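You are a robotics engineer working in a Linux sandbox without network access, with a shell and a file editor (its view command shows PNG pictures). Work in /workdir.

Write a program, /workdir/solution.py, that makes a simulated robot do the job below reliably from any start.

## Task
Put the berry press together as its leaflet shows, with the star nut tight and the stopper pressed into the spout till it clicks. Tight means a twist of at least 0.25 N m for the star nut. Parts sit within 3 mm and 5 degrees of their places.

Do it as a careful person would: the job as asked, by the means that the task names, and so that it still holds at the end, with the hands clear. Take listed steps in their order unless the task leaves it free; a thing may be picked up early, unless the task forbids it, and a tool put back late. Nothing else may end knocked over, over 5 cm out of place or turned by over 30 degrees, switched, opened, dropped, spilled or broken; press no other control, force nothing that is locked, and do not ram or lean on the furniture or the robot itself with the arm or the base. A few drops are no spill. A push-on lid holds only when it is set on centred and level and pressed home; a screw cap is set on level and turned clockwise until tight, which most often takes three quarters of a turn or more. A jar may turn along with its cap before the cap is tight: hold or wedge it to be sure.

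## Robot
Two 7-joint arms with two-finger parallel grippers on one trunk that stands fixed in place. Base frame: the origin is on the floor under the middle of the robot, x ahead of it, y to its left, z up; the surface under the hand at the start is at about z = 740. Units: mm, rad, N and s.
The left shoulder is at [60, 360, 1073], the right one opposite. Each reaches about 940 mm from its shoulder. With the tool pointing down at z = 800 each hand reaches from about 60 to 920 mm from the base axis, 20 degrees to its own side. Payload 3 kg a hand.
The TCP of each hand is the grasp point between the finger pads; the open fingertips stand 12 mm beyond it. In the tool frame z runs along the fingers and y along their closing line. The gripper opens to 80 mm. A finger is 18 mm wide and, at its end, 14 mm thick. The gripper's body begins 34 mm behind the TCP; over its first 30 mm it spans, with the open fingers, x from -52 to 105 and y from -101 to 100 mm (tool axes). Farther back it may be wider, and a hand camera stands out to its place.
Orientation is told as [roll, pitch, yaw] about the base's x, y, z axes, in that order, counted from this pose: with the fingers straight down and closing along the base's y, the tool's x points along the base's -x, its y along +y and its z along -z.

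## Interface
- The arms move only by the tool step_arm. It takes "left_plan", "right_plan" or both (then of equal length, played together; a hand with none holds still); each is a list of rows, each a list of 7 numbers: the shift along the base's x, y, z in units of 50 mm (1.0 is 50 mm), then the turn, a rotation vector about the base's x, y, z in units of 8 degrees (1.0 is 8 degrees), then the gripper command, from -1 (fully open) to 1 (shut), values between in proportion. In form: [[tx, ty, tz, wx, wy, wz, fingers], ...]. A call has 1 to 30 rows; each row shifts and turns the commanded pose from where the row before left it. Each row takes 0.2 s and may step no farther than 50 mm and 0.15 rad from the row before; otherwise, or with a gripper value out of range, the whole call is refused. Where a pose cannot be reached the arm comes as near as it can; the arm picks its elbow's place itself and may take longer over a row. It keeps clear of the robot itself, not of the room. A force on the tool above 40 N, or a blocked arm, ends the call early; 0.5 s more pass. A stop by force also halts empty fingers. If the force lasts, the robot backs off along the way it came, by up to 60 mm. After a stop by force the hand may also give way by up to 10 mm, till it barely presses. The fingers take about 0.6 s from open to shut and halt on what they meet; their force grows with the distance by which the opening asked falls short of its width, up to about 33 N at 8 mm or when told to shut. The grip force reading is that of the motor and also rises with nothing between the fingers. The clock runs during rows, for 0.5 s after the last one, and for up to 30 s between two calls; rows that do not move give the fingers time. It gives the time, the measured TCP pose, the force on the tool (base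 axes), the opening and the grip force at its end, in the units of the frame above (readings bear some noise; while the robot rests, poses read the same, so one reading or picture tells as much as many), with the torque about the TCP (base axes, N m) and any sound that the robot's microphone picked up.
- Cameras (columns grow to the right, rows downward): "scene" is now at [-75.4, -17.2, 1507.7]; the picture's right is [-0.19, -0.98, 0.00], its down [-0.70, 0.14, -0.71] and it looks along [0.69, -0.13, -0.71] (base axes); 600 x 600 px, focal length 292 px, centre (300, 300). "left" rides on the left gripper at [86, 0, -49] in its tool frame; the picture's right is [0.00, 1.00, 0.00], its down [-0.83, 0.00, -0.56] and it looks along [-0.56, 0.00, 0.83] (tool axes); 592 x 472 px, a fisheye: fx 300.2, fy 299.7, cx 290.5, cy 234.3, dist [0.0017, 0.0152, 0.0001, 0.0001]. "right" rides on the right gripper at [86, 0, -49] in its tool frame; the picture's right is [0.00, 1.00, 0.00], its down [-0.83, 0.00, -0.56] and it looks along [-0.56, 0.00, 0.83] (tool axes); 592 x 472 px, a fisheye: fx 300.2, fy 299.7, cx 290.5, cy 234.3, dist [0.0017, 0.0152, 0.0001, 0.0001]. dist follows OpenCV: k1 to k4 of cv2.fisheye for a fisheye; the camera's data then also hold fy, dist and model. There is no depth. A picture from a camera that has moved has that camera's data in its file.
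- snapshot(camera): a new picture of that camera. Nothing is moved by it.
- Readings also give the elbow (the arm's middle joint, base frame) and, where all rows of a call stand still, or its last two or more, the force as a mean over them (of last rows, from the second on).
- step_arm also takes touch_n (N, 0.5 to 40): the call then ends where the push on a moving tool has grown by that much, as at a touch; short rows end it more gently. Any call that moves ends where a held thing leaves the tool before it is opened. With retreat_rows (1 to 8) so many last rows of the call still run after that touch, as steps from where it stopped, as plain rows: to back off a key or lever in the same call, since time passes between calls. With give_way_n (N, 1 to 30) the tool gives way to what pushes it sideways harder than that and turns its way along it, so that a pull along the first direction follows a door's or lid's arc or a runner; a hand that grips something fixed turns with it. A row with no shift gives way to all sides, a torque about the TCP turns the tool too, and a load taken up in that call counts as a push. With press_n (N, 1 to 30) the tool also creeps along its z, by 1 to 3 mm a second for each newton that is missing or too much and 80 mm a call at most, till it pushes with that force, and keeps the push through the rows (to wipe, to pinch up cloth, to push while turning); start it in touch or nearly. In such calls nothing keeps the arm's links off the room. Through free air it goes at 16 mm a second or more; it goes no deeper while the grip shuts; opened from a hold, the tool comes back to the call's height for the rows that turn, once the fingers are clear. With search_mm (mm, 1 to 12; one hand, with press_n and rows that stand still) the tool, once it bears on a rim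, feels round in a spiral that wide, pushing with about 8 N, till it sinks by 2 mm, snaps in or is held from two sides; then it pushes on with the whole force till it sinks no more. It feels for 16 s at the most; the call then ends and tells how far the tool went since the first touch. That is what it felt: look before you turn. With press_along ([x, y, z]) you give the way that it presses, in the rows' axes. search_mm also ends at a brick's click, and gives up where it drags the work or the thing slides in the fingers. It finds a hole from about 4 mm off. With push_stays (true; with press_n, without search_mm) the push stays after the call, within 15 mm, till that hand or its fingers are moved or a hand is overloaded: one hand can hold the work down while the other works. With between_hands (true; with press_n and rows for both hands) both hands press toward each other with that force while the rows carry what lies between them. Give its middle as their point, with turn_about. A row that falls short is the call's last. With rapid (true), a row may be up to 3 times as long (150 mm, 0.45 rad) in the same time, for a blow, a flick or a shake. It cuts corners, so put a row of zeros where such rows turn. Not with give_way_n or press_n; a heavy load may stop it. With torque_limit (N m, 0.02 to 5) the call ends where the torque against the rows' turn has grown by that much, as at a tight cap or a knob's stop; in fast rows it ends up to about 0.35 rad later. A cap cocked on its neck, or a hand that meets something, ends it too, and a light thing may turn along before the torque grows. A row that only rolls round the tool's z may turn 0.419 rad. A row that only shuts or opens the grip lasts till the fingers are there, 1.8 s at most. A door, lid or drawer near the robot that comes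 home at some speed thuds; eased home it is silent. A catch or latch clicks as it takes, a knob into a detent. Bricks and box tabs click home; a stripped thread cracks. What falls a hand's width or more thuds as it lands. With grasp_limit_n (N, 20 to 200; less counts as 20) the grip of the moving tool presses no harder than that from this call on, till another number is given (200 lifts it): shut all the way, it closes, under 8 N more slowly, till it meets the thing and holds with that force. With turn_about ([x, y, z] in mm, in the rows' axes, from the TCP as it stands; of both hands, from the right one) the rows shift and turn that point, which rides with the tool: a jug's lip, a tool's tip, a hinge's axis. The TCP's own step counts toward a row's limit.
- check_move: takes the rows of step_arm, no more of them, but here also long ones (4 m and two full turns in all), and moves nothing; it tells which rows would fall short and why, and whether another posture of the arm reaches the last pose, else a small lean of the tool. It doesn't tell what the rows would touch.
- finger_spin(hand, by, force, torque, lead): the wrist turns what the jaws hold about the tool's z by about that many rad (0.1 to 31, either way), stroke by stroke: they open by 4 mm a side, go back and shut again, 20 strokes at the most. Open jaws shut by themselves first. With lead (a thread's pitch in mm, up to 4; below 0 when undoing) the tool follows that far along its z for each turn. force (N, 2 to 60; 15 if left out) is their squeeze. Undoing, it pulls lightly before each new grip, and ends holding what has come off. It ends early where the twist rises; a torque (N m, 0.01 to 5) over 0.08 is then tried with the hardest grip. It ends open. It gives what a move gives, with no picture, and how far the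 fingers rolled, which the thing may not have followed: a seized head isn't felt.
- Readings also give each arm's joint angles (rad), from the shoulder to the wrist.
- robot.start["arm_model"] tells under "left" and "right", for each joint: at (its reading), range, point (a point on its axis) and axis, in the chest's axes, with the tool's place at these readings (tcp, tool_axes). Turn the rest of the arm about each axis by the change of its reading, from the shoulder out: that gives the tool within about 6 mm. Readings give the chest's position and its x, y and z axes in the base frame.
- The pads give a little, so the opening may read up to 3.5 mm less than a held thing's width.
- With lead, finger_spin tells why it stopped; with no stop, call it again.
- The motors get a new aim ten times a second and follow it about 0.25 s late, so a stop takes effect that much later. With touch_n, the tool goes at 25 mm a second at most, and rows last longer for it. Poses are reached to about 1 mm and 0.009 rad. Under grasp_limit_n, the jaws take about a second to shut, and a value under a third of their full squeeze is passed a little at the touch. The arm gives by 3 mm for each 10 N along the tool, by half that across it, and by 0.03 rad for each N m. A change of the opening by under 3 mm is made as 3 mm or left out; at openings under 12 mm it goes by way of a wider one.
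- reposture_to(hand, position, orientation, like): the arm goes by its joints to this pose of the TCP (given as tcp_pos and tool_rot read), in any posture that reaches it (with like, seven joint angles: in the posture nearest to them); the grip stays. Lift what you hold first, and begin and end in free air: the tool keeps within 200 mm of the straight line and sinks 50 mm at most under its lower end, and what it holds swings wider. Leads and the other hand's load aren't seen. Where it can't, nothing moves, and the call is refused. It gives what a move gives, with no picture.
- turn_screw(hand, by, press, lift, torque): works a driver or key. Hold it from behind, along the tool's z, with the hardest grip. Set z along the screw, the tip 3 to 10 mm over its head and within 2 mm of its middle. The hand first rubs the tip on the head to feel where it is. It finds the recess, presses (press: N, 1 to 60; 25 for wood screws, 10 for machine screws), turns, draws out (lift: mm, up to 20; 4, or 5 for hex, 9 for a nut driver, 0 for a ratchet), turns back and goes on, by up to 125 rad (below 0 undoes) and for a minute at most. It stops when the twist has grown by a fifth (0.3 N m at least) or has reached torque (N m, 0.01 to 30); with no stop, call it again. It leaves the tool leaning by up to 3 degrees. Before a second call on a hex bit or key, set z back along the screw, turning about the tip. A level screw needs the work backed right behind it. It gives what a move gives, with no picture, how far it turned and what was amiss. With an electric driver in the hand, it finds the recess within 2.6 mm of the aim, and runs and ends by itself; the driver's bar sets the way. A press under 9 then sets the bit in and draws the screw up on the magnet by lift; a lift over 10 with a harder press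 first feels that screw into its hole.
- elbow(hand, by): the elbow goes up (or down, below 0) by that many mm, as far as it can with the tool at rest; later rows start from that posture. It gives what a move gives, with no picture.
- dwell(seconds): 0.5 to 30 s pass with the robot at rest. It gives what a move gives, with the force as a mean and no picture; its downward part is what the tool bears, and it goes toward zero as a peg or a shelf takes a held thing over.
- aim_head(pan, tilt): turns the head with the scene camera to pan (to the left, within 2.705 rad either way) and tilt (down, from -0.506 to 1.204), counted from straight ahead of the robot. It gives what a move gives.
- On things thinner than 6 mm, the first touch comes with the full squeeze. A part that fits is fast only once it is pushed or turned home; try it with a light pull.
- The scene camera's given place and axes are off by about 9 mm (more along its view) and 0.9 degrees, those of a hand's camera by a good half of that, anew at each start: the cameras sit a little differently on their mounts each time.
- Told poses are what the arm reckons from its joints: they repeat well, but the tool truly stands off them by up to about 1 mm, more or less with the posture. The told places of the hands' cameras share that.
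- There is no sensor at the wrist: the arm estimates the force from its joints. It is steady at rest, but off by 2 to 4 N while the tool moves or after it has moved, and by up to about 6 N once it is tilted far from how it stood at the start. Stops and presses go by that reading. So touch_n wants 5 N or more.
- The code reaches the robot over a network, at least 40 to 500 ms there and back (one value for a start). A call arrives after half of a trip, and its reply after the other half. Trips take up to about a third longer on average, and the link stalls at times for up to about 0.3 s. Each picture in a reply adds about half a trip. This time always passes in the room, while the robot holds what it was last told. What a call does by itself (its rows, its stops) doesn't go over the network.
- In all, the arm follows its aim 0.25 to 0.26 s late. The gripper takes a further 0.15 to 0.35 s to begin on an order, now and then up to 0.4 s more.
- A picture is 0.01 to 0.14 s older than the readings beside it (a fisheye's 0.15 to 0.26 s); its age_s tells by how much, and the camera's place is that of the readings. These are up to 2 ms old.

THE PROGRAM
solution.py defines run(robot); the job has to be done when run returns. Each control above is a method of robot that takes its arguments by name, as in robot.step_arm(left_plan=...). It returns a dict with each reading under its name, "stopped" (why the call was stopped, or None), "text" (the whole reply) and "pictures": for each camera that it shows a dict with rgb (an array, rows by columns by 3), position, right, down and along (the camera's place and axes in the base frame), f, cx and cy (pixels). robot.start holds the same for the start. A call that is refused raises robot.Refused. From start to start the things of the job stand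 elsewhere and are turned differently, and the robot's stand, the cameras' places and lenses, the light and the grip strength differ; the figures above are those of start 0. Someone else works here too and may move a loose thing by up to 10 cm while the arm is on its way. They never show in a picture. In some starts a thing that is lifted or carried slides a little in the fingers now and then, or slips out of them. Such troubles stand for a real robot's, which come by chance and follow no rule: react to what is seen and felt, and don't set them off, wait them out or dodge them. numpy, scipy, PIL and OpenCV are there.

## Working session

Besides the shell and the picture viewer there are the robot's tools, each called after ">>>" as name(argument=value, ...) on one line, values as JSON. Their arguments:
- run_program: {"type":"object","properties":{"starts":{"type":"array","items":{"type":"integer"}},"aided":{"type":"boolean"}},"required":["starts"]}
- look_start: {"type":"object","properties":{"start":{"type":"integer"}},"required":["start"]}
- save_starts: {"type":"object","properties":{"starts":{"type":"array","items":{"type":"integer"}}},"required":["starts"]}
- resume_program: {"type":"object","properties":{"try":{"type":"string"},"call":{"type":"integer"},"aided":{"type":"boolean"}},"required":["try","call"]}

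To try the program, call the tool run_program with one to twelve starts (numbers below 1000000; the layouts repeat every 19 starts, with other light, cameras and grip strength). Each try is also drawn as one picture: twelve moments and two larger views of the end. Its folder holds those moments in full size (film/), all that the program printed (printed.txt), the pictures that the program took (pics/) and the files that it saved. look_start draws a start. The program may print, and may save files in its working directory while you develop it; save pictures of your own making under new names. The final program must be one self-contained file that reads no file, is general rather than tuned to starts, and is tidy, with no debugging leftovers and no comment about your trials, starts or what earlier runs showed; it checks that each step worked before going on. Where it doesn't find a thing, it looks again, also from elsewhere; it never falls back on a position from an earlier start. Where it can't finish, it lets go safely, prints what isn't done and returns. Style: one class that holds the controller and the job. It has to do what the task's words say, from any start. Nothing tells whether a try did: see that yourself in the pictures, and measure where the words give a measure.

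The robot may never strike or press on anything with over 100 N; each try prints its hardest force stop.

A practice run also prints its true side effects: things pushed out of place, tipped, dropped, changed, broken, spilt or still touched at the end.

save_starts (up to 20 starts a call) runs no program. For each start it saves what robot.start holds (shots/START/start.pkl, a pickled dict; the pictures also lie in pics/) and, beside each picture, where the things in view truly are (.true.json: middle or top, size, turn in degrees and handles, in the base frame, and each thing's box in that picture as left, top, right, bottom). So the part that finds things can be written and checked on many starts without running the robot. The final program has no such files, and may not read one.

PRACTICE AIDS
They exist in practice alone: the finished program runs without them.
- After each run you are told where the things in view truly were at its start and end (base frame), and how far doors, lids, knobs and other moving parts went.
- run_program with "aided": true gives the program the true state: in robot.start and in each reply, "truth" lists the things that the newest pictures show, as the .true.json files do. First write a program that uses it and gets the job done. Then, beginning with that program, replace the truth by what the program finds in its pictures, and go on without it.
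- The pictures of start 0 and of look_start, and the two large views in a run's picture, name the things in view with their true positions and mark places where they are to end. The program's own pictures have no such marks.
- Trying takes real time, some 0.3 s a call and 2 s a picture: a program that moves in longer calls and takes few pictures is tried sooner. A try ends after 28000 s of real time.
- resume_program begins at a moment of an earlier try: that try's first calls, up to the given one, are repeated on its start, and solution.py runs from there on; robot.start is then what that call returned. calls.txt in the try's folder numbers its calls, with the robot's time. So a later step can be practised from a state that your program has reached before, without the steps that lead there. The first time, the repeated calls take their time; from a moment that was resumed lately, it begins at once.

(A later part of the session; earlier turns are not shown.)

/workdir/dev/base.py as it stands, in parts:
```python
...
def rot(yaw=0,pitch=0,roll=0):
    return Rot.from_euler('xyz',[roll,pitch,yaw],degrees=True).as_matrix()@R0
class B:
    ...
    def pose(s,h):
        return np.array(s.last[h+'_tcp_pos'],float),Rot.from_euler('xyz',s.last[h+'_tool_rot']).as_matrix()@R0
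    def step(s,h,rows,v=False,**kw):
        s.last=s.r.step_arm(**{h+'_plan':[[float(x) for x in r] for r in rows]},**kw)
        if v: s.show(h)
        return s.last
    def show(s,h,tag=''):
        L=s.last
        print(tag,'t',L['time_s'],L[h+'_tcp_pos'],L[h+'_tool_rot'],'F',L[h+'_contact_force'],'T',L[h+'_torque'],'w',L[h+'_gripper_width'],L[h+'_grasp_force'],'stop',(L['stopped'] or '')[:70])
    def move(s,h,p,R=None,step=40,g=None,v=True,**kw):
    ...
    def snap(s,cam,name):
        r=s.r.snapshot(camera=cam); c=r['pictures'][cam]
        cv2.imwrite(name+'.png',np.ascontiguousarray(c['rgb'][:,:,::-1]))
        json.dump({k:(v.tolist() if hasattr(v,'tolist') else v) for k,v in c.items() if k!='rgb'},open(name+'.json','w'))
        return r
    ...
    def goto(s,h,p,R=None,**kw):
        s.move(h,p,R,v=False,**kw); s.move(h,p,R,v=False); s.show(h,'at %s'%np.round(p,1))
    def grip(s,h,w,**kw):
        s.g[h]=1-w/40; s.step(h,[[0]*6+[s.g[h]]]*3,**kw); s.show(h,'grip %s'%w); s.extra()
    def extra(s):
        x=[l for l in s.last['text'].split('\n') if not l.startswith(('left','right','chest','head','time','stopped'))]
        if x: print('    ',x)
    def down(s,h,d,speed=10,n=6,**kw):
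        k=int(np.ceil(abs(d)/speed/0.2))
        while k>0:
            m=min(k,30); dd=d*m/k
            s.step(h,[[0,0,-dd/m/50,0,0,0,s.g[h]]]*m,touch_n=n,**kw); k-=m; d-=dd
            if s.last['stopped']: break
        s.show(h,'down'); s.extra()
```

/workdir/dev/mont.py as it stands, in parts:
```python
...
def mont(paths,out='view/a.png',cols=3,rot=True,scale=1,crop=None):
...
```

```bash
cd /workdir; cat solution.py | sed -n '60,200p'; cat dev/mont.py; cat dev/t7.py; cat dev/geo.py
```

```text
        b.move(h,[*p,980],rot(-8),v=False); b.goto(h,[*p,875],rot(-8)); b.snap(h,'s%d0'%k); b.down(h,875-847,15); b.snap(h,'s%d1'%k); b.grip(h,0)
        b.move(h,[*p,1040],v=False); b.snap(h,'s%d2'%k)
        q=np.array([559.3,-60.3])+60*np.array([np.cos(np.radians(a)),np.sin(np.radians(a))])
        b.move(h,[*q,1040],rot(a-180),v=False); b.goto(h,[*q,887],rot(a-180)); b.snap(h,'s%d3'%k)
        b.down(h,35 if k==0 else 14,6); b.snap(h,'s%d4'%k); b.grip(h,27); b.snap(h,'s%d5'%k)
        b.move(h,[*q,980],v=False)
    b.move(h,[400,380,1100],rot(),v=False)
import cv2,numpy as np,sys
def mont(paths,out='view/a.png',cols=3,rot=True,scale=1,crop=None):
    ims=[]
    for p in paths:
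        im=cv2.imread(p)
        if crop: im=im[crop[1]:crop[3],crop[0]:crop[2]]
        if rot and 'scene' not in p: im=cv2.rotate(im,cv2.ROTATE_180)
        im=cv2.resize(im,None,fx=scale,fy=scale,interpolation=cv2.INTER_CUBIC if scale>1 else cv2.INTER_AREA)
        cv2.putText(im,p.split('/')[-1][:-4],(4,18),0,0.6,(255,255,0),2)
        ims.append(im)
    H=max(i.shape[0] for i in ims);W=max(i.shape[1] for i in ims)
    ims=[np.pad(i,((0,H-i.shape[0]),(0,W-i.shape[1]),(0,0))) for i in ims]
    while len(ims)%cols: ims.append(ims[0]*0)
    cv2.imwrite(out,np.vstack([np.hstack(ims[i:i+cols]) for i in range(0,len(ims),cols)]))
import sys; sys.path.insert(0,'dev')
from vis import *
np.set_printoptions(suppress=True,linewidth=200)
cal=pickle.load(open('dev/cal0.pkl','rb')) if 0 else __import__('pickle').load(open('dev/cal0.pkl','rb'))
d='runs/003_start0/'
def fit(names,h,c,circ,reaches=(8,6,4,3,2,1.5)):
    vs=[loadv(d+n+'.png',cal[0,h][3:]) for n in names]
    x=np.r_[c,np.ravel([k[:2] for k in circ])].astype(float); x0=x.copy()
    def mod(x,v):
        a=np.arctan2(v.p[1]-x[1],v.p[0]-x[0]); o=[]
        for i,k in enumerate(circ):
            r,z=x[2+2*i:4+2*i]
            o.append(circle([x[0],x[1],740+z],r,50,*{'a':(0,2*np.pi),'n':(a-1.2,a+1.2),'f':(a+1.8,a+2*np.pi-1.8)}[k[2]]))
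        return np.concatenate([q[0] for q in o]),np.concatenate([q[1] for q in o])
    for reach in reaches:
        E=[find_edges(v,*mod(x,v),np.zeros(50*len(circ)),reach) for v in vs]
        res=lambda x:np.concatenate([((project(v,mod(x,v)[0])-e[0])*e[1]).sum(1)*e[2] for v,e in zip(vs,E)]+[(x-x0)*.05])
        x=least_squares(res,x,loss='cauchy',f_scale=reach/3).x
    print(names[0],x[:2].round(1),x[2:].reshape(-1,2).round(1).tolist(),np.median(abs(res(x))).round(2))
    return [draw(v,mod(x,v)[0],s=2 if circ[0][0]<60 else 1.4,pad=25,gain=1.4) for v in vs[:2]]
ims=[]
ims+=fit(['disc0','disc1'],'right',[462,-237],[(50,5,'a'),(50,0,'n'),(13,21,'a'),(6.5,21,'a'),(13,5,'n')])
ims+=fit(['pl0','pl1'],'right',[441,-451],[(49,12,'a'),(49,0,'n'),(16,52,'a'),(6.5,52,'a'),(16,12,'n')])
ims+=fit(['sp0','sp1'],'right',[665,-433],[(23,22,'a'),(23,0,'n'),(8,22,'a')])
ims+=fit(['hoop0','hoop1'],'right',[663,-254],[(73,19,'a'),(55,19,'a'),(73,0,'n'),(55,15,'f')])
from geo import load,tri
from ba import corr
f=lambda u,v:(591-u,471-v)
def T(a,b,ua,ub):
    cs=[]
    for n in (a,b):
        v=loadv(d+n+'.png',cal[0,'left'][3:]); c=load(d+n+'.png'); c['position']=v.p; c['right'],c['down'],c['along']=v.M; cs.append(c)
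    p=tri(cs,[f(*ua),f(*ub)]); print(a,p.round(1)); return p
p=T('wash0','wash1',(1508-1184,237),(324,700-472))
ims+=fit(['wash0','wash1'],'left',p[:2],[(18,p[2]-740,'a'),(18,p[2]-745,'n'),(7,p[2]-740,'a')])
p=T('stop0','stop1',(334,1182-944),(925-592,1169-944))
ims+=fit(['stop1','stop0'],'left',p[:2],[(11,p[2]-740,'f'),(11,p[2]-756,'n')],(5,4,3,2))
ims+=fit(['stop1'],'left',p[:2],[(7,0,'n')],(5,4,3,2))
p=T('nut0','nut1',(927-592,697-472),(1521-1184,692-472))
v=loadv(d+'nut0.png',cal[0,'left'][3:]); o,g=plan_view(v,p,p[2],40,0.2); o=o[::-1,::-1,::-1].astype(np.uint8).copy(); ims.append(o)
m=(o[...,2]>1.8*o[...,1].astype(float)); a=np.radians(np.arange(0,360,5)); 
print([round(0.2*max(k for k in range(199) if m[int(200+k*np.sin(t)),int(200+k*np.cos(t))]),1) for t in a])
tile(ims,4)
import numpy as np, cv2, json, pickle
def load(path):
    c=json.load(open(path.replace('.png','.json')))
    c={k:(np.array(v) if isinstance(v,list) else v) for k,v in c.items()}
    c['rgb']=cv2.imread(path)[:,:,::-1].copy()
    return c
def ray(c,u,v):
    x=(np.asarray(u,float)-c['cx'])/c['f']; y=(np.asarray(v,float)-c['cy'])/c.get('fy',c['f'])
    if c.get('model')=='fisheye':
        rd=np.hypot(x,y); k=c['dist']; t=rd.copy()
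        for _ in range(8):
            t=rd/(1+k[0]*t**2+k[1]*t**4+k[2]*t**6+k[3]*t**8)
        s=np.sin(t)/np.maximum(rd,1e-9); d=np.stack([x*s,y*s,np.cos(t)],-1)
    else:
        d=np.stack([x,y,np.ones_like(x)],-1)
    M=np.array([c['right'],c['down'],c['along']])
    d=d@M
    return d/np.linalg.norm(d,axis=-1,keepdims=True)
def hit(c,u,v,z):
    d=ray(c,u,v); t=(z-c['position'][2])/d[...,2]
    return c['position']+d*t[...,None]
def proj(c,P):
    M=np.array([c['right'],c['down'],c['along']])
    q=(np.asarray(P,float)-c['position'])@M.T
    if c.get('model')=='fisheye':
        r=np.hypot(q[...,0],q[...,1]); t=np.arctan2(r,q[...,2]); k=c['dist']
        s=t*(1+k[0]*t**2+k[1]*t**4+k[2]*t**6+k[3]*t**8)/np.maximum(r,1e-9)
    else: s=1/q[...,2]
    return np.stack([c['cx']+c['f']*q[...,0]*s,c['cy']+c.get('fy',c['f'])*q[...,1]*s],-1)
def tri(cs,uvs):
    A=np.zeros((3,3));b=np.zeros(3)
    for c,uv in zip(cs,uvs):
        d=ray(c,*uv);M=np.eye(3)-np.outer(d,d);A+=M;b+=M@c['position']
    return np.linalg.solve(A,b)
def ortho(c,cx,cy,z,half,res):
    g=np.arange(-half,half,res)+res/2
    X=cx-g[:,None]+0*g[None,:];Y=cy-g[None,:]+0*g[:,None]
    uv=proj(c,np.stack([X,Y,np.full_like(X,z)],-1)).astype(np.float32)
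    return cv2.remap(c['rgb'],uv[...,0],uv[...,1],cv2.INTER_CUBIC)
```

View /workdir/start0/pics/000_scene.png

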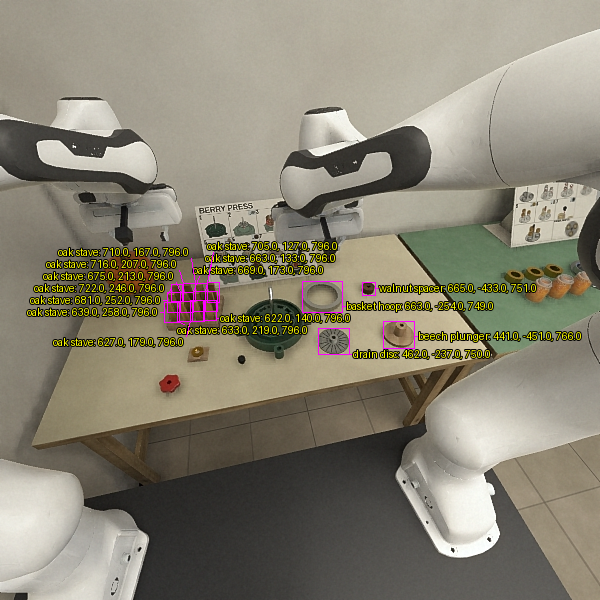

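```bash
cd /workdir; sed -n '45,70p' solution.py; cat runs/008_start0/printed.txt | cut -c1-230; python3 -c "
import sys; sys.path.insert(0,'dev')
from mont import mont
mont(['runs/008_start0/d%d.png'%k for k in range(6)])"; nproc; free -g
```

```text
        while k>0:
            m=min(k,30); dd=d*m/k
            s.step(h,[[0,0,-dd/m/50,0,0,0,s.g[h]]]*m,touch_n=n,**kw); k-=m; d-=dd
            if s.last['stopped']: break
        s.show(h,'down'); s.extra()
def run(robot):
    b=B(robot)
    b.move('left',[450,380,1100],rot(),v=False)
    h='right'; b.grip(h,46)
    b.move(h,[462,-236.4,850],rot(),v=False); b.goto(h,[462,-236.4,800]); b.snap(h,'d0'); b.down(h,38,20); b.snap(h,'d1')
    b.grip(h,0); b.snap(h,'d2'); b.move(h,[462,-236.4,970],v=False); b.move(h,[559.5,-59,970],v=False); b.goto(h,[559.5,-59,952]); b.snap(h,'d3')
    b.down(h,59); b.snap(h,'d4'); b.grip(h,46); b.snap(h,'d5')
    b.move(h,[559.5,-59,1000],v=False); b.move(h,[400,-380,1100],v=False)
    h='left'; b.grip(h,27)
    for k,(p,a) in enumerate([((621.5,139.6),180),((627.1,179.2),150)]):
        b.move(h,[*p,980],rot(-8),v=False); b.goto(h,[*p,875],rot(-8)); b.snap(h,'s%d0'%k); b.down(h,875-847,15); b.snap(h,'s%d1'%k); b.grip(h,0)
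        b.move(h,[*p,1040],v=False); b.snap(h,'s%d2'%k)
        q=np.array([559.3,-60.3])+60*np.array([np.cos(np.radians(a)),np.sin(np.radians(a))])
        b.move(h,[*q,1040],rot(a-180),v=False); b.goto(h,[*q,887],rot(a-180)); b.snap(h,'s%d3'%k)
        b.down(h,35 if k==0 else 14,6); b.snap(h,'s%d4'%k); b.grip(h,27); b.snap(h,'s%d5'%k)
        b.move(h,[*q,980],v=False)
    b.move(h,[400,380,1100],rot(),v=False)
grip 46 t 4.7 [486.4, -178.0, 1091.9] [0.0, 0.0, -0.002] F [0.3, -0.2, 0.1] T [0.07, 0.13, -0.08] w 46.0 0.1 stop 
at [ 462.  -236.4  800. ] t 9.3 [462.5, -236.8, 799.8] [0.0, 0.0, -0.002] F [0.5, -0.7, -0.6] T [0.12, 0.04, -0.08] w 46.0 0.1 stop 
down t 12.7 [462.5, -236.7, 761.8] [0.0, 0.0, -0.002] F [1.5, 0.5, -0.5] T [0.01, 0.14, -0.05] w 46.0 0.0 stop 
grip 0 t 15.0 [462.4, -236.7, 761.9] [0.002, 0.0, -0.002] F [1.3, 0.7, -0.4] T [0.08, 0.14, -0.07] w 25.0 33.0 stop 
at [559.5 -59.  952. ] t 23.3 [559.9, -58.4, 951.9] [0.0, 0.0, -0.002] F [-0.8, -0.7, -0.9] T [0.07, -0.08, -0.07] w 25.0 33.4 stop 
down t 26.2 [559.6, -59.0, 943.4] [0.0, 0.0, -0.002] F [-0.1, -0.5, -1.7] T [0.05, -0.01, -0.04] w 25.0 32.5 stop stopped in row 7 (right hand): the force on the tool changed by as muc
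grip 46 t 28.5 [559.7, -58.9, 943.4] [0.0, 0.0, -0.002] F [-0.2, -0.2, -0.7] T [0.05, 0.02, -0.05] w 46.0 0.0 stop 
     ['heard: thud']
grip 27 t 35.7 [449.8, 379.9, 1100.2] [0.0, 0.0, 0.0] F [0.4, -1.2, -3.0] T [0.12, 0.02, 0.08] w 26.5 0.2 stop 
at [621.5 139.6 875. ] t 42.2 [621.7, 140.1, 875.1] [0.003, -0.004, -0.14] F [1.0, -1.7, -1.9] T [0.23, 0.2, 0.11] w 26.5 0.0 stop 
down t 45.5 [621.7, 139.5, 847.1] [0.003, -0.004, -0.14] F [-1.0, -1.9, -0.9] T [0.23, 0.06, 0.09] w 26.5 0.0 stop 
grip 0 t 47.9 [621.6, 139.6, 847.2] [0.003, -0.004, -0.14] F [-0.9, -1.8, -1.0] T [0.2, 0.05, 0.08] w 21.1 32.9 stop 
at [499.3 -60.3 887. ] t 56.1 [499.8, -60.0, 887.1] [0.002, 0.0, -0.003] F [1.7, -0.8, -3.2] T [0.19, 0.3, 0.17] w 21.1 33.0 stop 
down t 62.1 [499.9, -60.4, 863.1] [0.002, 0.0, -0.003] F [1.1, -1.0, -0.1] T [0.1, 0.32, 0.05] w 21.1 33.0 stop stopped in row 23 (left hand): the force on the tool changed by as muc
grip 27 t 64.3 [499.9, -60.4, 863.1] [0.002, 0.0, -0.002] F [1.1, -1.0, -0.2] T [0.1, 0.31, 0.06] w 27.0 0.0 stop 
at [627.1 179.2 875. ] t 71.0 [627.7, 179.5, 874.8] [-0.007, 0.0, -0.139] F [0.8, -0.5, -2.0] T [0.16, 0.24, 0.17] w 27.0 0.1 stop 
down t 74.3 [627.7, 179.3, 846.6] [-0.005, 0.0, -0.14] F [1.1, -0.6, -0.4] T [0.1, 0.28, -0.03] w 27.0 0.1 stop 
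grip 0 t 76.7 [627.7, 179.3, 846.8] [-0.007, 0.0, -0.139] F [1.2, -0.7, -0.4] T [0.12, 0.29, -0.03] w 21.1 33.0 stop 
at [507.3 -30.3 887. ] t 84.1 [507.5, -30.2, 886.6] [0.0, 0.002, -0.525] F [1.4, -1.0, -0.2] T [0.03, 0.29, 0.14] w 21.1 32.7 stop 
down t 87.8 [507.5, -30.2, 874.2] [-0.002, -0.002, -0.525] F [1.0, 0.0, 2.5] T [0.06, 0.26, 0.17] w 21.1 33.4 stop 
grip 27 t 90.1 [507.5, -30.5, 874.2] [-0.005, -0.002, -0.526] F [0.3, -1.2, 1.4] T [0.15, 0.26, 0.12] w 27.3 0.6 stop 
2
               total        used        free      shared  buff/cache   available
Mem:               3           0           3           0           0           3
Swap:              0           0           0
```

View /workdir/view/a.png

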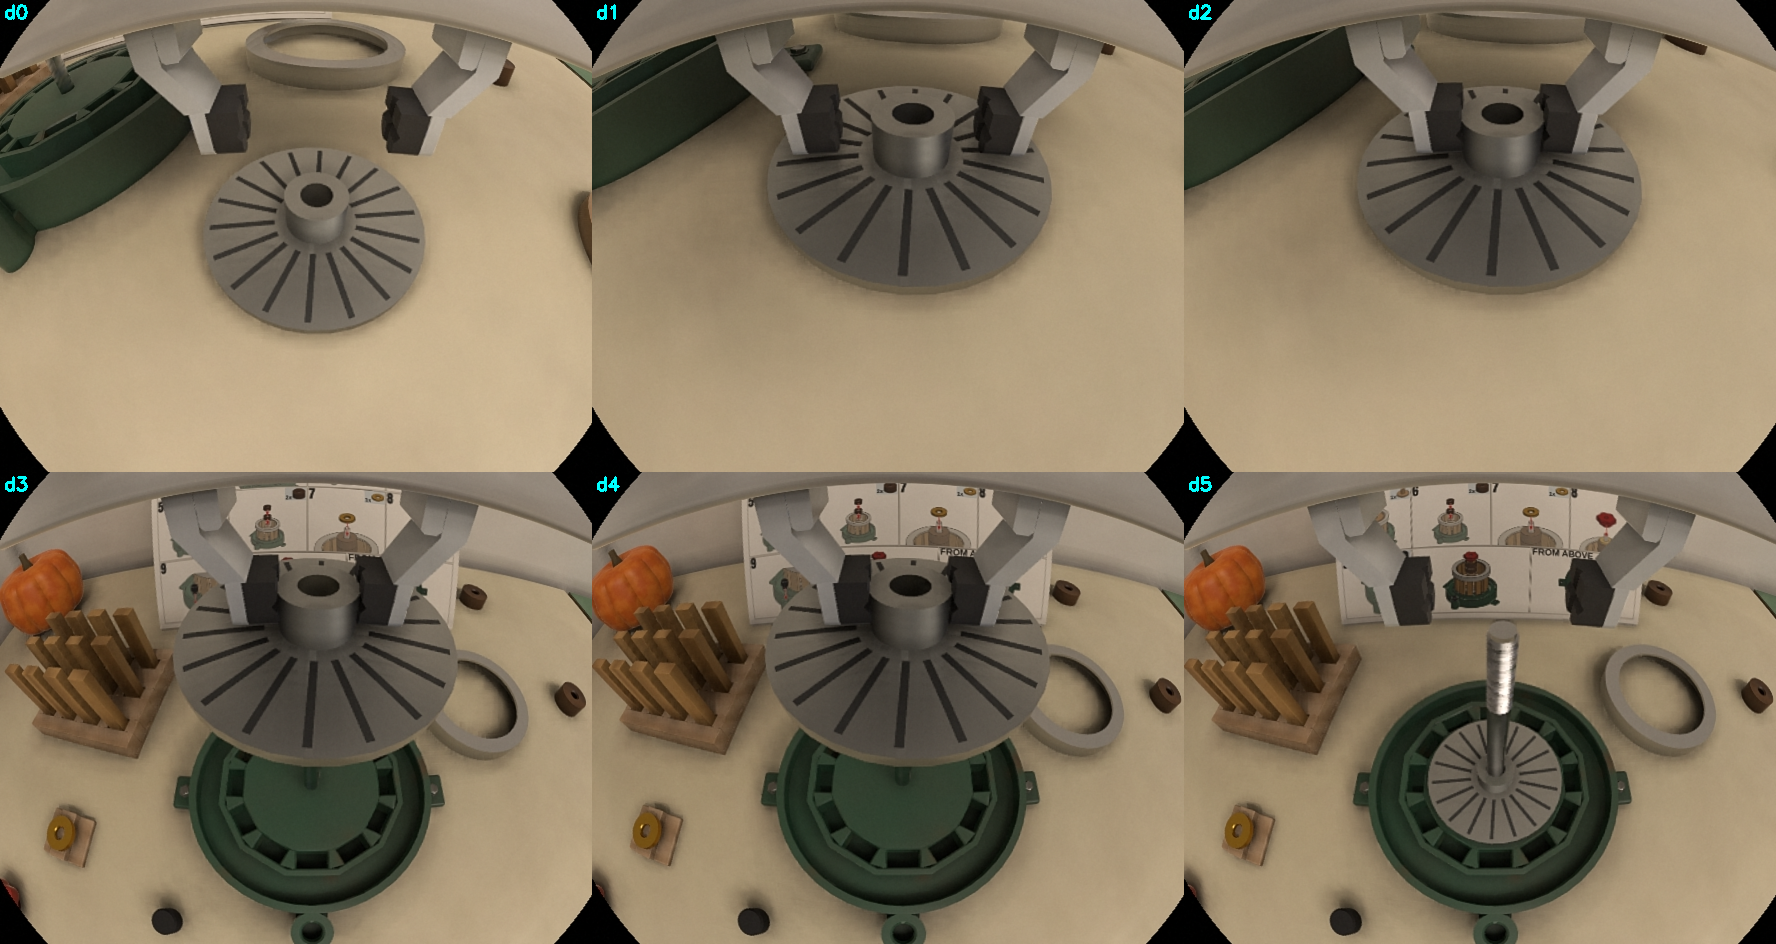

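```bash
cd /workdir; python3 -c "
import sys; sys.path.insert(0,'dev')
from mont import mont
mont(['runs/008_start0/s%s.png'%k for k in '10 11 12 13 14 15'.split()])"; cat runs/008_start0/calls.txt | head -20; ls runs/008_start0 runs/008_start0/film; cat shots/0/pics/000_scene.true.json | head -c 1500
```

```text
1 2.7 s step_arm
2 4.7 s step_arm
3 7.0 s step_arm
4 8.2 s step_arm
5 9.3 s step_arm
6 9.6 s snapshot
7 12.7 s step_arm
8 13.0 s snapshot
9 15.0 s step_arm
10 15.3 s snapshot
11 17.5 s step_arm
12 20.3 s step_arm
13 22.1 s step_arm
14 23.3 s step_arm
15 23.6 s snapshot
16 26.2 s step_arm
17 26.5 s snapshot
18 28.5 s step_arm
19 28.9 s snapshot
20 30.3 s step_arm
runs/008_start0:
calls.txt
d0.json
d0.png
d1.json
d1.png
d2.json
d2.png
d3.json
d3.png
d4.json
d4.png
d5.json
d5.png
film
film.png
pics
printed.txt
s00.json
s00.png
s01.json
s01.png
s02.json
s02.png
s03.json
s03.png
s04.json
s04.png
s05.json
s05.png
s10.json
s10.png
s11.json
s11.png
s12.json
s12.png
s13.json
s13.png
s14.json
s14.png
s15.json
s15.png
solution.py

runs/008_start0/film:
00_0s.png
01_7s.png
02_20s.png
03_26s.png
04_39s.png
05_46s.png
06_56s.png
07_62s.png
08_74s.png
09_81s.png
10_95s.png
11_96s.png
{"time_s": 0.0, "things": [{"name": "oak stave", "centre": [639.0, 258.0, 796.0], "size": [22.0, 12.0, 100.0], "yaw": -98.0, "tilt": 0, "foot_top_z": [746.0, 846.0], "box": [164, 302, 179, 322]}, {"name": "oak stave", "centre": [633.0, 219.0, 796.0], "size": [22.0, 12.0, 100.0], "yaw": -98.0, "tilt": 0, "foot_top_z": [746.0, 846.0], "box": [177, 301, 192, 321]}, {"name": "oak stave", "centre": [627.0, 179.0, 796.0], "size": [22.0, 12.0, 100.0], "yaw": -98.0, "tilt": 0, "foot_top_z": [746.0, 846.0], "box": [190, 300, 204, 321]}, {"name": "oak stave", "centre": [622.0, 140.0, 796.0], "size": [22.0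, 12.0, 100.0], "yaw": -98.0, "tilt": 0, "foot_top_z": [746.0, 846.0], "box": [203, 300, 216, 320]}, {"name": "oak stave", "centre": [681.0, 252.0, 796.0], "size": [22.0, 12.0, 100.0], "yaw": -98.0, "tilt": 0, "foot_top_z": [746.0, 846.0], "box": [167, 292, 180, 312]}, {"name": "oak stave", "centre": [675.0, 213.0, 796.0], "size": [22.0, 12.0, 100.0], "yaw": -98.0, "tilt": 0, "foot_top_z": [746.0, 846.0], "box": [180, 292, 193, 312]}, {"name": "oak stave", "centre": [669.0, 173.0, 796.0], "size": [22.0, 12.0, 100.0], "yaw": -98.0, "tilt": 0, "foot_top_z": [746.0, 846.0], "box": [193, 291, 205, 311]}, {"name": "oak stave", "centre": [663.0, 133.0, 796.0], "size": [22.0, 12.0, 100.0], "yaw": -98.0, "tilt": 0, "foot_top_z": [746.0, 846.0], "box": [205, 291, 217, 311]}, {"name": "oak stave", "centre": [722.0, 246.0, 796.0], "size": [22.0, 12.0, 100.0], "yaw": -98.0, "tilt": 0, "foot_top_z"
```

View /workdir/view/a.png

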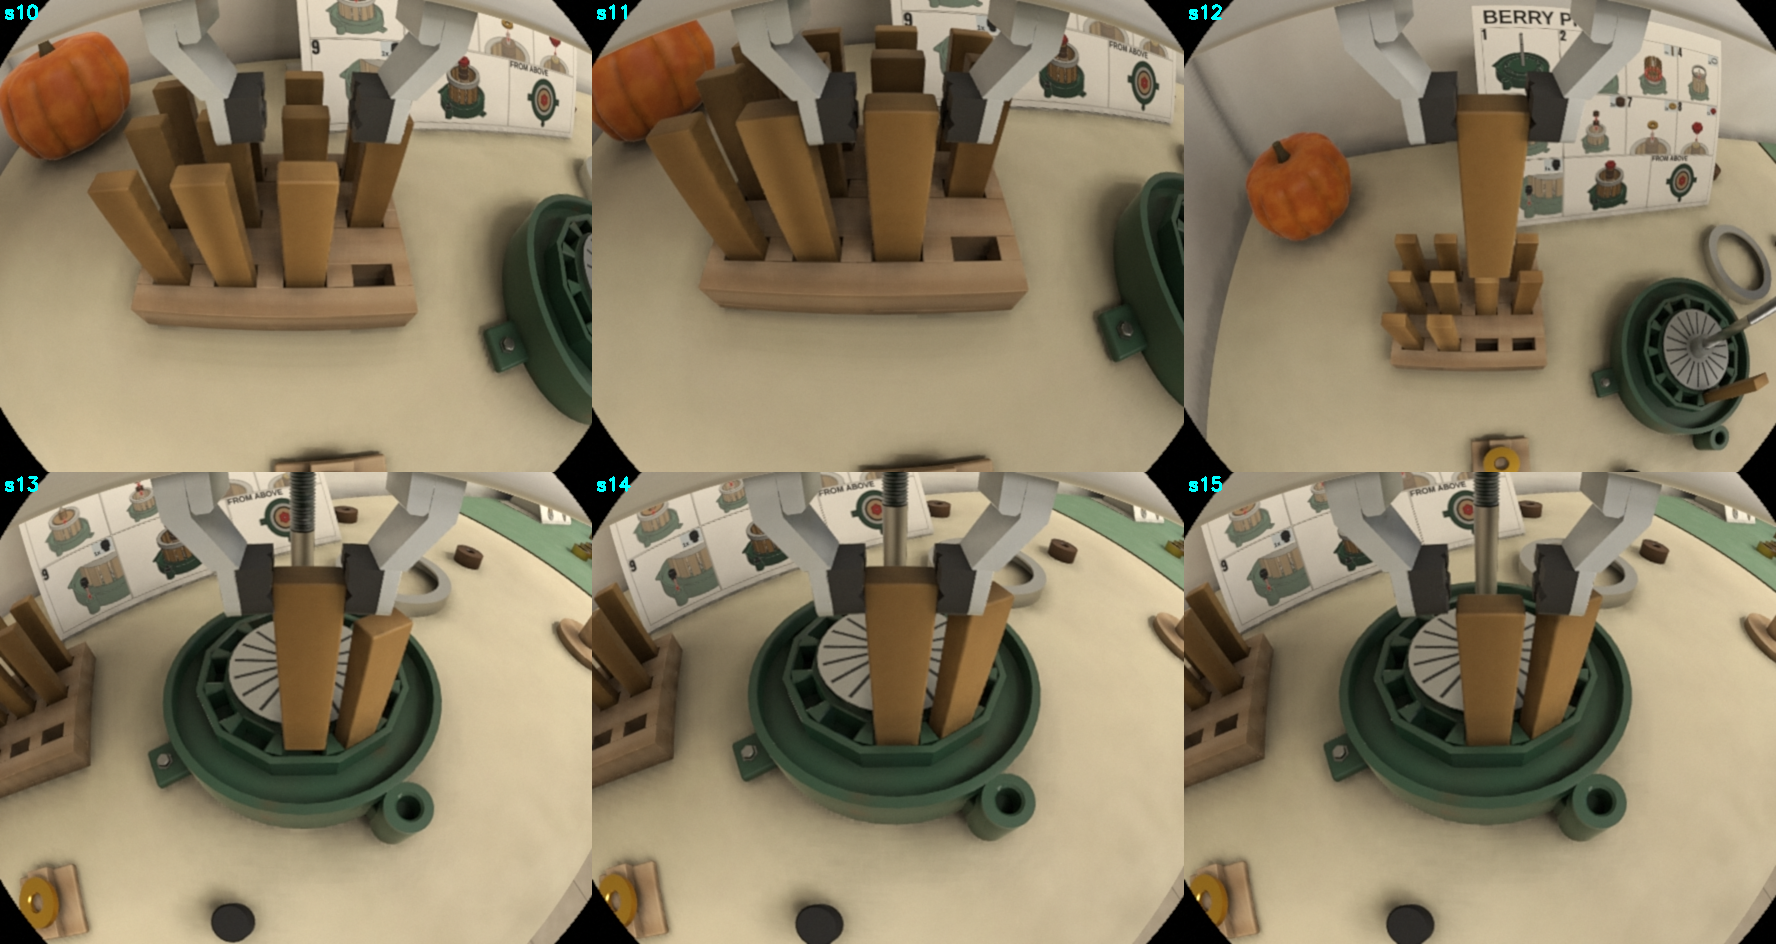

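```bash
cd /workdir
python3 - <<'E'
s=open('dev/base.py').read()
s+='''
    def turn(s,h,p,y0,y1,pitch=0):
        p0,_=s.pose(h); d=np.array(p,float)-p0
        n=int(max(1,np.ceil(np.linalg.norm(d)/40),np.ceil(abs(y1-y0)/8)))
        row=list(d/n/50)+[0,0,(y1-y0)/n/8,s.g[h]]
        while n>0:
            s.step(h,[row]*min(n,30)); n-=30
            if s.last['stopped']: s.show(h,'TURNSTOP'); break
'''
open('dev/base.py','w').write(s)
E
cat dev/base.py > solution.py; cat >> solution.py <<'E'
def run(robot):
    b=B(robot)
    b.move('left',[450,380,1100],rot(),v=False)
    h='right'; b.grip(h,46)
    b.move(h,[462,-236.4,850],rot(),v=False); b.goto(h,[462,-236.4,800]); b.down(h,38,20)
    b.grip(h,0); b.move(h,[462,-236.4,970],v=False); b.move(h,[559.5,-59,970],v=False); b.goto(h,[559.5,-59,950])
    b.step(h,[[0]*6+[1]]*3,press_n=8,search_mm=4,v=True); b.extra()
    b.down(h,b.pose(h)[0][2]-893,15,10); b.grip(h,46)
    b.move(h,[559.5,-59,1000],v=False); b.move(h,[400,-380,1100],v=False)
    h='left'; b.grip(h,27); y=0
    u=np.array([np.sin(np.radians(8.2)),np.cos(np.radians(8.2))]); w=np.array([u[1],-u[0]])
    for k in range(12):
        p=np.array([621.5,139.6])+u*40*(k%4)+w*42*(k//4)
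        a=[270,240,210,180,150,120,90,60,30,0,-30,-60][k]; yy=-90 if k==0 else a-180
        b.turn(h,[*p,980],y,-8); b.move(h,[*p,875],rot(-8),v=False); b.move(h,[*p,848],rot(-8),step=5,v=False); b.g[h]=1; b.step(h,[[0]*6+[1]])
        b.move(h,[*p,980],v=False); b.snap(h,'s%02da'%k)
        q=np.array([559.3,-60.3])+60*np.array([np.cos(np.radians(a)),np.sin(np.radians(a))])
        b.move(h,[*p,1040],v=False);b.turn(h,[*q,1040],-8,yy); y=yy; b.move(h,[*q,888],rot(yy),v=False); b.move(h,[*q,888],rot(yy),v=False);  b.snap(h,'s%02db'%k)
        b.down(h,b.pose(h)[0][2]-875.5,6,8); b.g[h]=1-27/40; b.step(h,[[0]*6+[b.g[h]]]); b.snap(h,'s%02dc'%k)
        b.move(h,[*q,980],v=False)
    b.turn(h,[400,380,1100],y,0)
E
```

```text
(no output)
```

>>> run_program(starts=[0])

```text
start 0: the program ran to its end; ended at 354 s after 198 calls; force stops 1, the hardest at 40 N; side effects: none; picture: runs/009_start0/film.png
truly, at the start (base frame, mm): oak stave middle [639.0, 258.0, 796.0], turned -98.0 degrees; oak stave middle [633.0, 219.0, 796.0], turned -98.0 degrees; oak stave middle [627.0, 179.0, 796.0], turned -98.0 degrees; oak stave middle [622.0, 140.0, 796.0], turned -98.0 degrees; oak stave middle [681.0, 252.0, 796.0], turned -98.0 degrees; oak stave middle [675.0, 213.0, 796.0], turned -98.0 degrees; oak stave middle [669.0, 173.0, 796.0], turned -98.0 degrees; oak stave middle [663.0, 133.0, 796.0], turned -98.0 degrees; oak stave middle [722.0, 246.0, 796.0], turned -98.0 degrees; oak stave middle [716.0, 207.0, 796.0], turned -98.0 degrees; oak stave middle [710.0, 167.0, 796.0], turned -98.0 degrees; oak stave middle [705.0, 127.0, 796.0], turned -98.0 degrees; drain disc middle [462.0, -237.0, 750.0], turned 135.0 degrees; beech plunger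 middle [441.0, -451.0, 766.0], turned 154.0 degrees; basket hoop middle [663.0, -254.0, 749.0], turned 119.0 degrees; walnut spacer middle [665.0, -433.0, 751.0], turned -83.0 degrees
truly, at the end (base frame, mm): oak stave middle [500.0, -60.0, 812.0], turned -90.0 degrees; oak stave middle [508.0, -90.0, 812.0], turned -60.0 degrees; oak stave middle [530.0, -112.0, 812.0], turned -30.0 degrees; oak stave middle [560.0, -120.0, 812.0], turned -180.0 degrees; oak stave middle [589.0, -8.0, 812.0], turned 150.0 degrees; oak stave middle [560.0, 0.0, 812.0], turned 180.0 degrees; oak stave middle [530.0, -8.0, 812.0], turned -150.0 degrees; oak stave middle [508.0, -30.0, 812.0], turned -121.0 degrees; oak stave middle [590.0, -112.0, 812.0], turned 30.0 degrees; oak stave middle [612.0, -90.0, 812.0], turned 60.0 degrees; oak stave middle [620.0, -60.0, 812.0], turned 90.0 degrees; oak stave middle [612.0, -30.0, 812.0], turned 120.0 degrees; drain disc middle [559.0, -60.0, 790.0], turned 135.0 degrees; beech plunger middle [441.0, -451.0, 766.0], turned 154.0 degrees; basket hoop middle [663.0, -254.0, 749.0], turned 119.0 degrees; walnut spacer middle [665.0, -433.0, 751.0], turned -83.0 degrees
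its limit 
     ['stops so far: 1, the hardest at 40 N']
down t 26.5 [559.4, -59.9, 892.8] [0.0, 0.0, -0.002] F [0.8, -0.4, -1.7] T [0.14, 0.18, -0.11] w 25.0 33.3 stop 
     ['stops so far: 1, the hardest at 40 N']
grip 46 t 28.4 [559.5, -59.8, 892.8] [0.0, 0.0, -0.002] F [0.7, -0.3, -0.6] T [0.11, 0.17, -0.11] w 46.0 0.1 stop 
     ['heard: thud', 'stops so far: 1, the hardest at 40 N']
grip 27 t 35.4 [449.9, 380.1, 1100.4] [0.0, 0.0, 0.0] F [0.0, -1.2, -1.5] T [0.19, 0.03, 0.09] w 26.5 0.0 stop 
     ['stops so far: 1, the hardest at 40 N']
down t 57.1 [559.8, -120.0, 875.9] [0.0, 0.002, -1.576] F [-0.8, -2.6, 1.1] T [0.04, 0.26, 0.13] w 21.1 33.0 stop 
     ['stops so far: 1, the hardest at 40 N']
down t 81.7 [529.1, -111.9, 875.7] [-0.002, -0.002, 1.049] F [-0.7, -1.2, 0.3] T [0.18, 0.03, 0.13] w 21.1 33.0 stop 
     ['stops so far: 1, the hardest at 40 N']
down t 106.4 [506.9, -90.7, 875.9] [0.002, -0.003, 0.522] F [-0.3, -2.2, 0.2] T [0.18, 0.15, 0.12] w 21.1 32.7 stop 
     ['stops so far: 1, the hardest at 40 N']
down t 130.3 [499.9, -60.2, 876.2] [-0.002, 0.004, 0.001] F [0.8, -0.4, -1.4] T [0.17, 0.29, -0.02] w 21.1 33.0 stop 
     ['stops so far: 1, the hardest at 40 N']
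down t 152.6 [507.9, -30.4, 875.6] [0.0, -0.003, -0.52] F [0.9, -0.9, -1.1] T [0.19, 0.26, 0.23] w 21.1 32.7 stop 
     ['stops so far: 1, the hardest at 40 N']
down t 176.1 [529.5, -8.2, 876.3] [0.0, 0.009, -1.047] F [-0.1, -1.3, 0.2] T [0.23, 0.06, 0.05] w 21.1 33.1 stop 
     ['stops so far: 1, the hardest at 40 N']
down t 200.7 [559.7, -0.2, 875.5] [0.0, 0.001, -1.574] F [-0.6, -1.5, -0.4] T [0.18, 0.07, 0.11] w 21.1 33.0 stop 
     ['stops so far: 1, the hardest at 40 N']
down t 227.2 [589.4, -8.5, 874.8] [0.006, 0.003, -2.098] F [-0.9, -1.6, -1.7] T [0.27, -0.07, 0.14] w 21.1 33.1 stop 
     ['stops so far: 1, the hardest at 40 N']
down t 254.9 [611.9, -30.2, 875.3] [0.0, -0.002, -2.626] F [-0.7, -1.7, -0.9] T [0.22, 0.05, 0.21] w 21.1 32.6 stop 
     ['stops so far: 1, the hardest at 40 N']
down t 282.6 [619.7, -60.0, 875.3] [-0.004, 0.001, -3.142] F [0.3, -2.3, -0.5] T [0.18, 0.24, 0.08] w 21.1 33.1 stop 
     ['stops so far: 1, the hardest at 40 N']
down t 312.4 [611.6, -90.3, 874.7] [0.005, 0.002, 2.609] F [-0.1, 0.5, 0.9] T [0.01, 0.12, -0.01] w 21.1 32.9 stop 
     ['stops so far: 1, the hardest at 40 N']
down t 343.8 [589.2, -111.7, 875.2] [0.002, -0.002, 2.1] F [0.1, 1.1, -0.1] T [-0.06, -0.06, 0.07] w 21.1 33.1 stop 
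     ['stops so far: 1, the hardest at 40 N']
```

```bash
cd /workdir; head -8 runs/009_start0/printed.txt | cut -c1-400; tail -2 runs/009_start0/calls.txt; sed -i "s/if not l.startswith(('left','right','chest','head','time','stopped'))/if not l.startswith(('left','right','chest','head','time','stopped','stops so'))/; s/\[:70\])/[:200])/" dev/base.py; python3 -c "
import sys; sys.path.insert(0,'dev')
from mont import mont
mont(['runs/009_start0/s%s.png'%k for k in '00b 00c 06b 09b 11b 11c'.split()],scale=0.9)"
```

```text
grip 46 t 4.7 [486.4, -178.0, 1091.9] [0.0, 0.0, -0.002] F [0.5, -0.5, 0.0] T [0.09, 0.16, -0.06] w 46.0 0.0 stop 
at [ 462.  -236.4  800. ] t 9.3 [462.2, -236.4, 800.4] [0.0, 0.0, -0.002] F [0.6, -0.9, -0.8] T [0.18, 0.07, -0.17] w 46.0 0.1 stop 
down t 12.1 [462.5, -236.1, 762.8] [0.0, 0.0, -0.002] F [0.0, 0.7, -0.5] T [0.02, 0.0, 0.07] w 46.0 0.0 stop 
grip 0 t 13.9 [462.4, -236.2, 762.5] [0.0, 0.0, -0.002] F [-0.4, 0.7, -0.4] T [-0.04, 0.09, 0.04] w 25.0 33.1 stop 
at [559.5 -59.  950. ] t 20.3 [560.0, -59.3, 950.1] [0.0, 0.0, -0.002] F [0.0, -0.9, -1.6] T [0.18, 0.19, -0.07] w 25.0 32.9 stop 
 t 25.1 [559.6, -59.5, 889.2] [0.0, 0.0, -0.002] F [0.4, -0.1, 0.2] T [0.01, 0.15, 0.05] w 25.0 32.6 stop stopped in row 3 (right hand): the force on the tool passed its limit 
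     ['stops so far: 1, the hardest at 40 N']
down t 26.5 [559.4, -59.9, 892.8] [0.0, 0.0, -0.002] F [0.8, -0.4, -1.7] T [0.14, 0.18, -0.11] w 25.0 33.3 stop 
197 347.1 s step_arm
198 354.0 s step_arm
```

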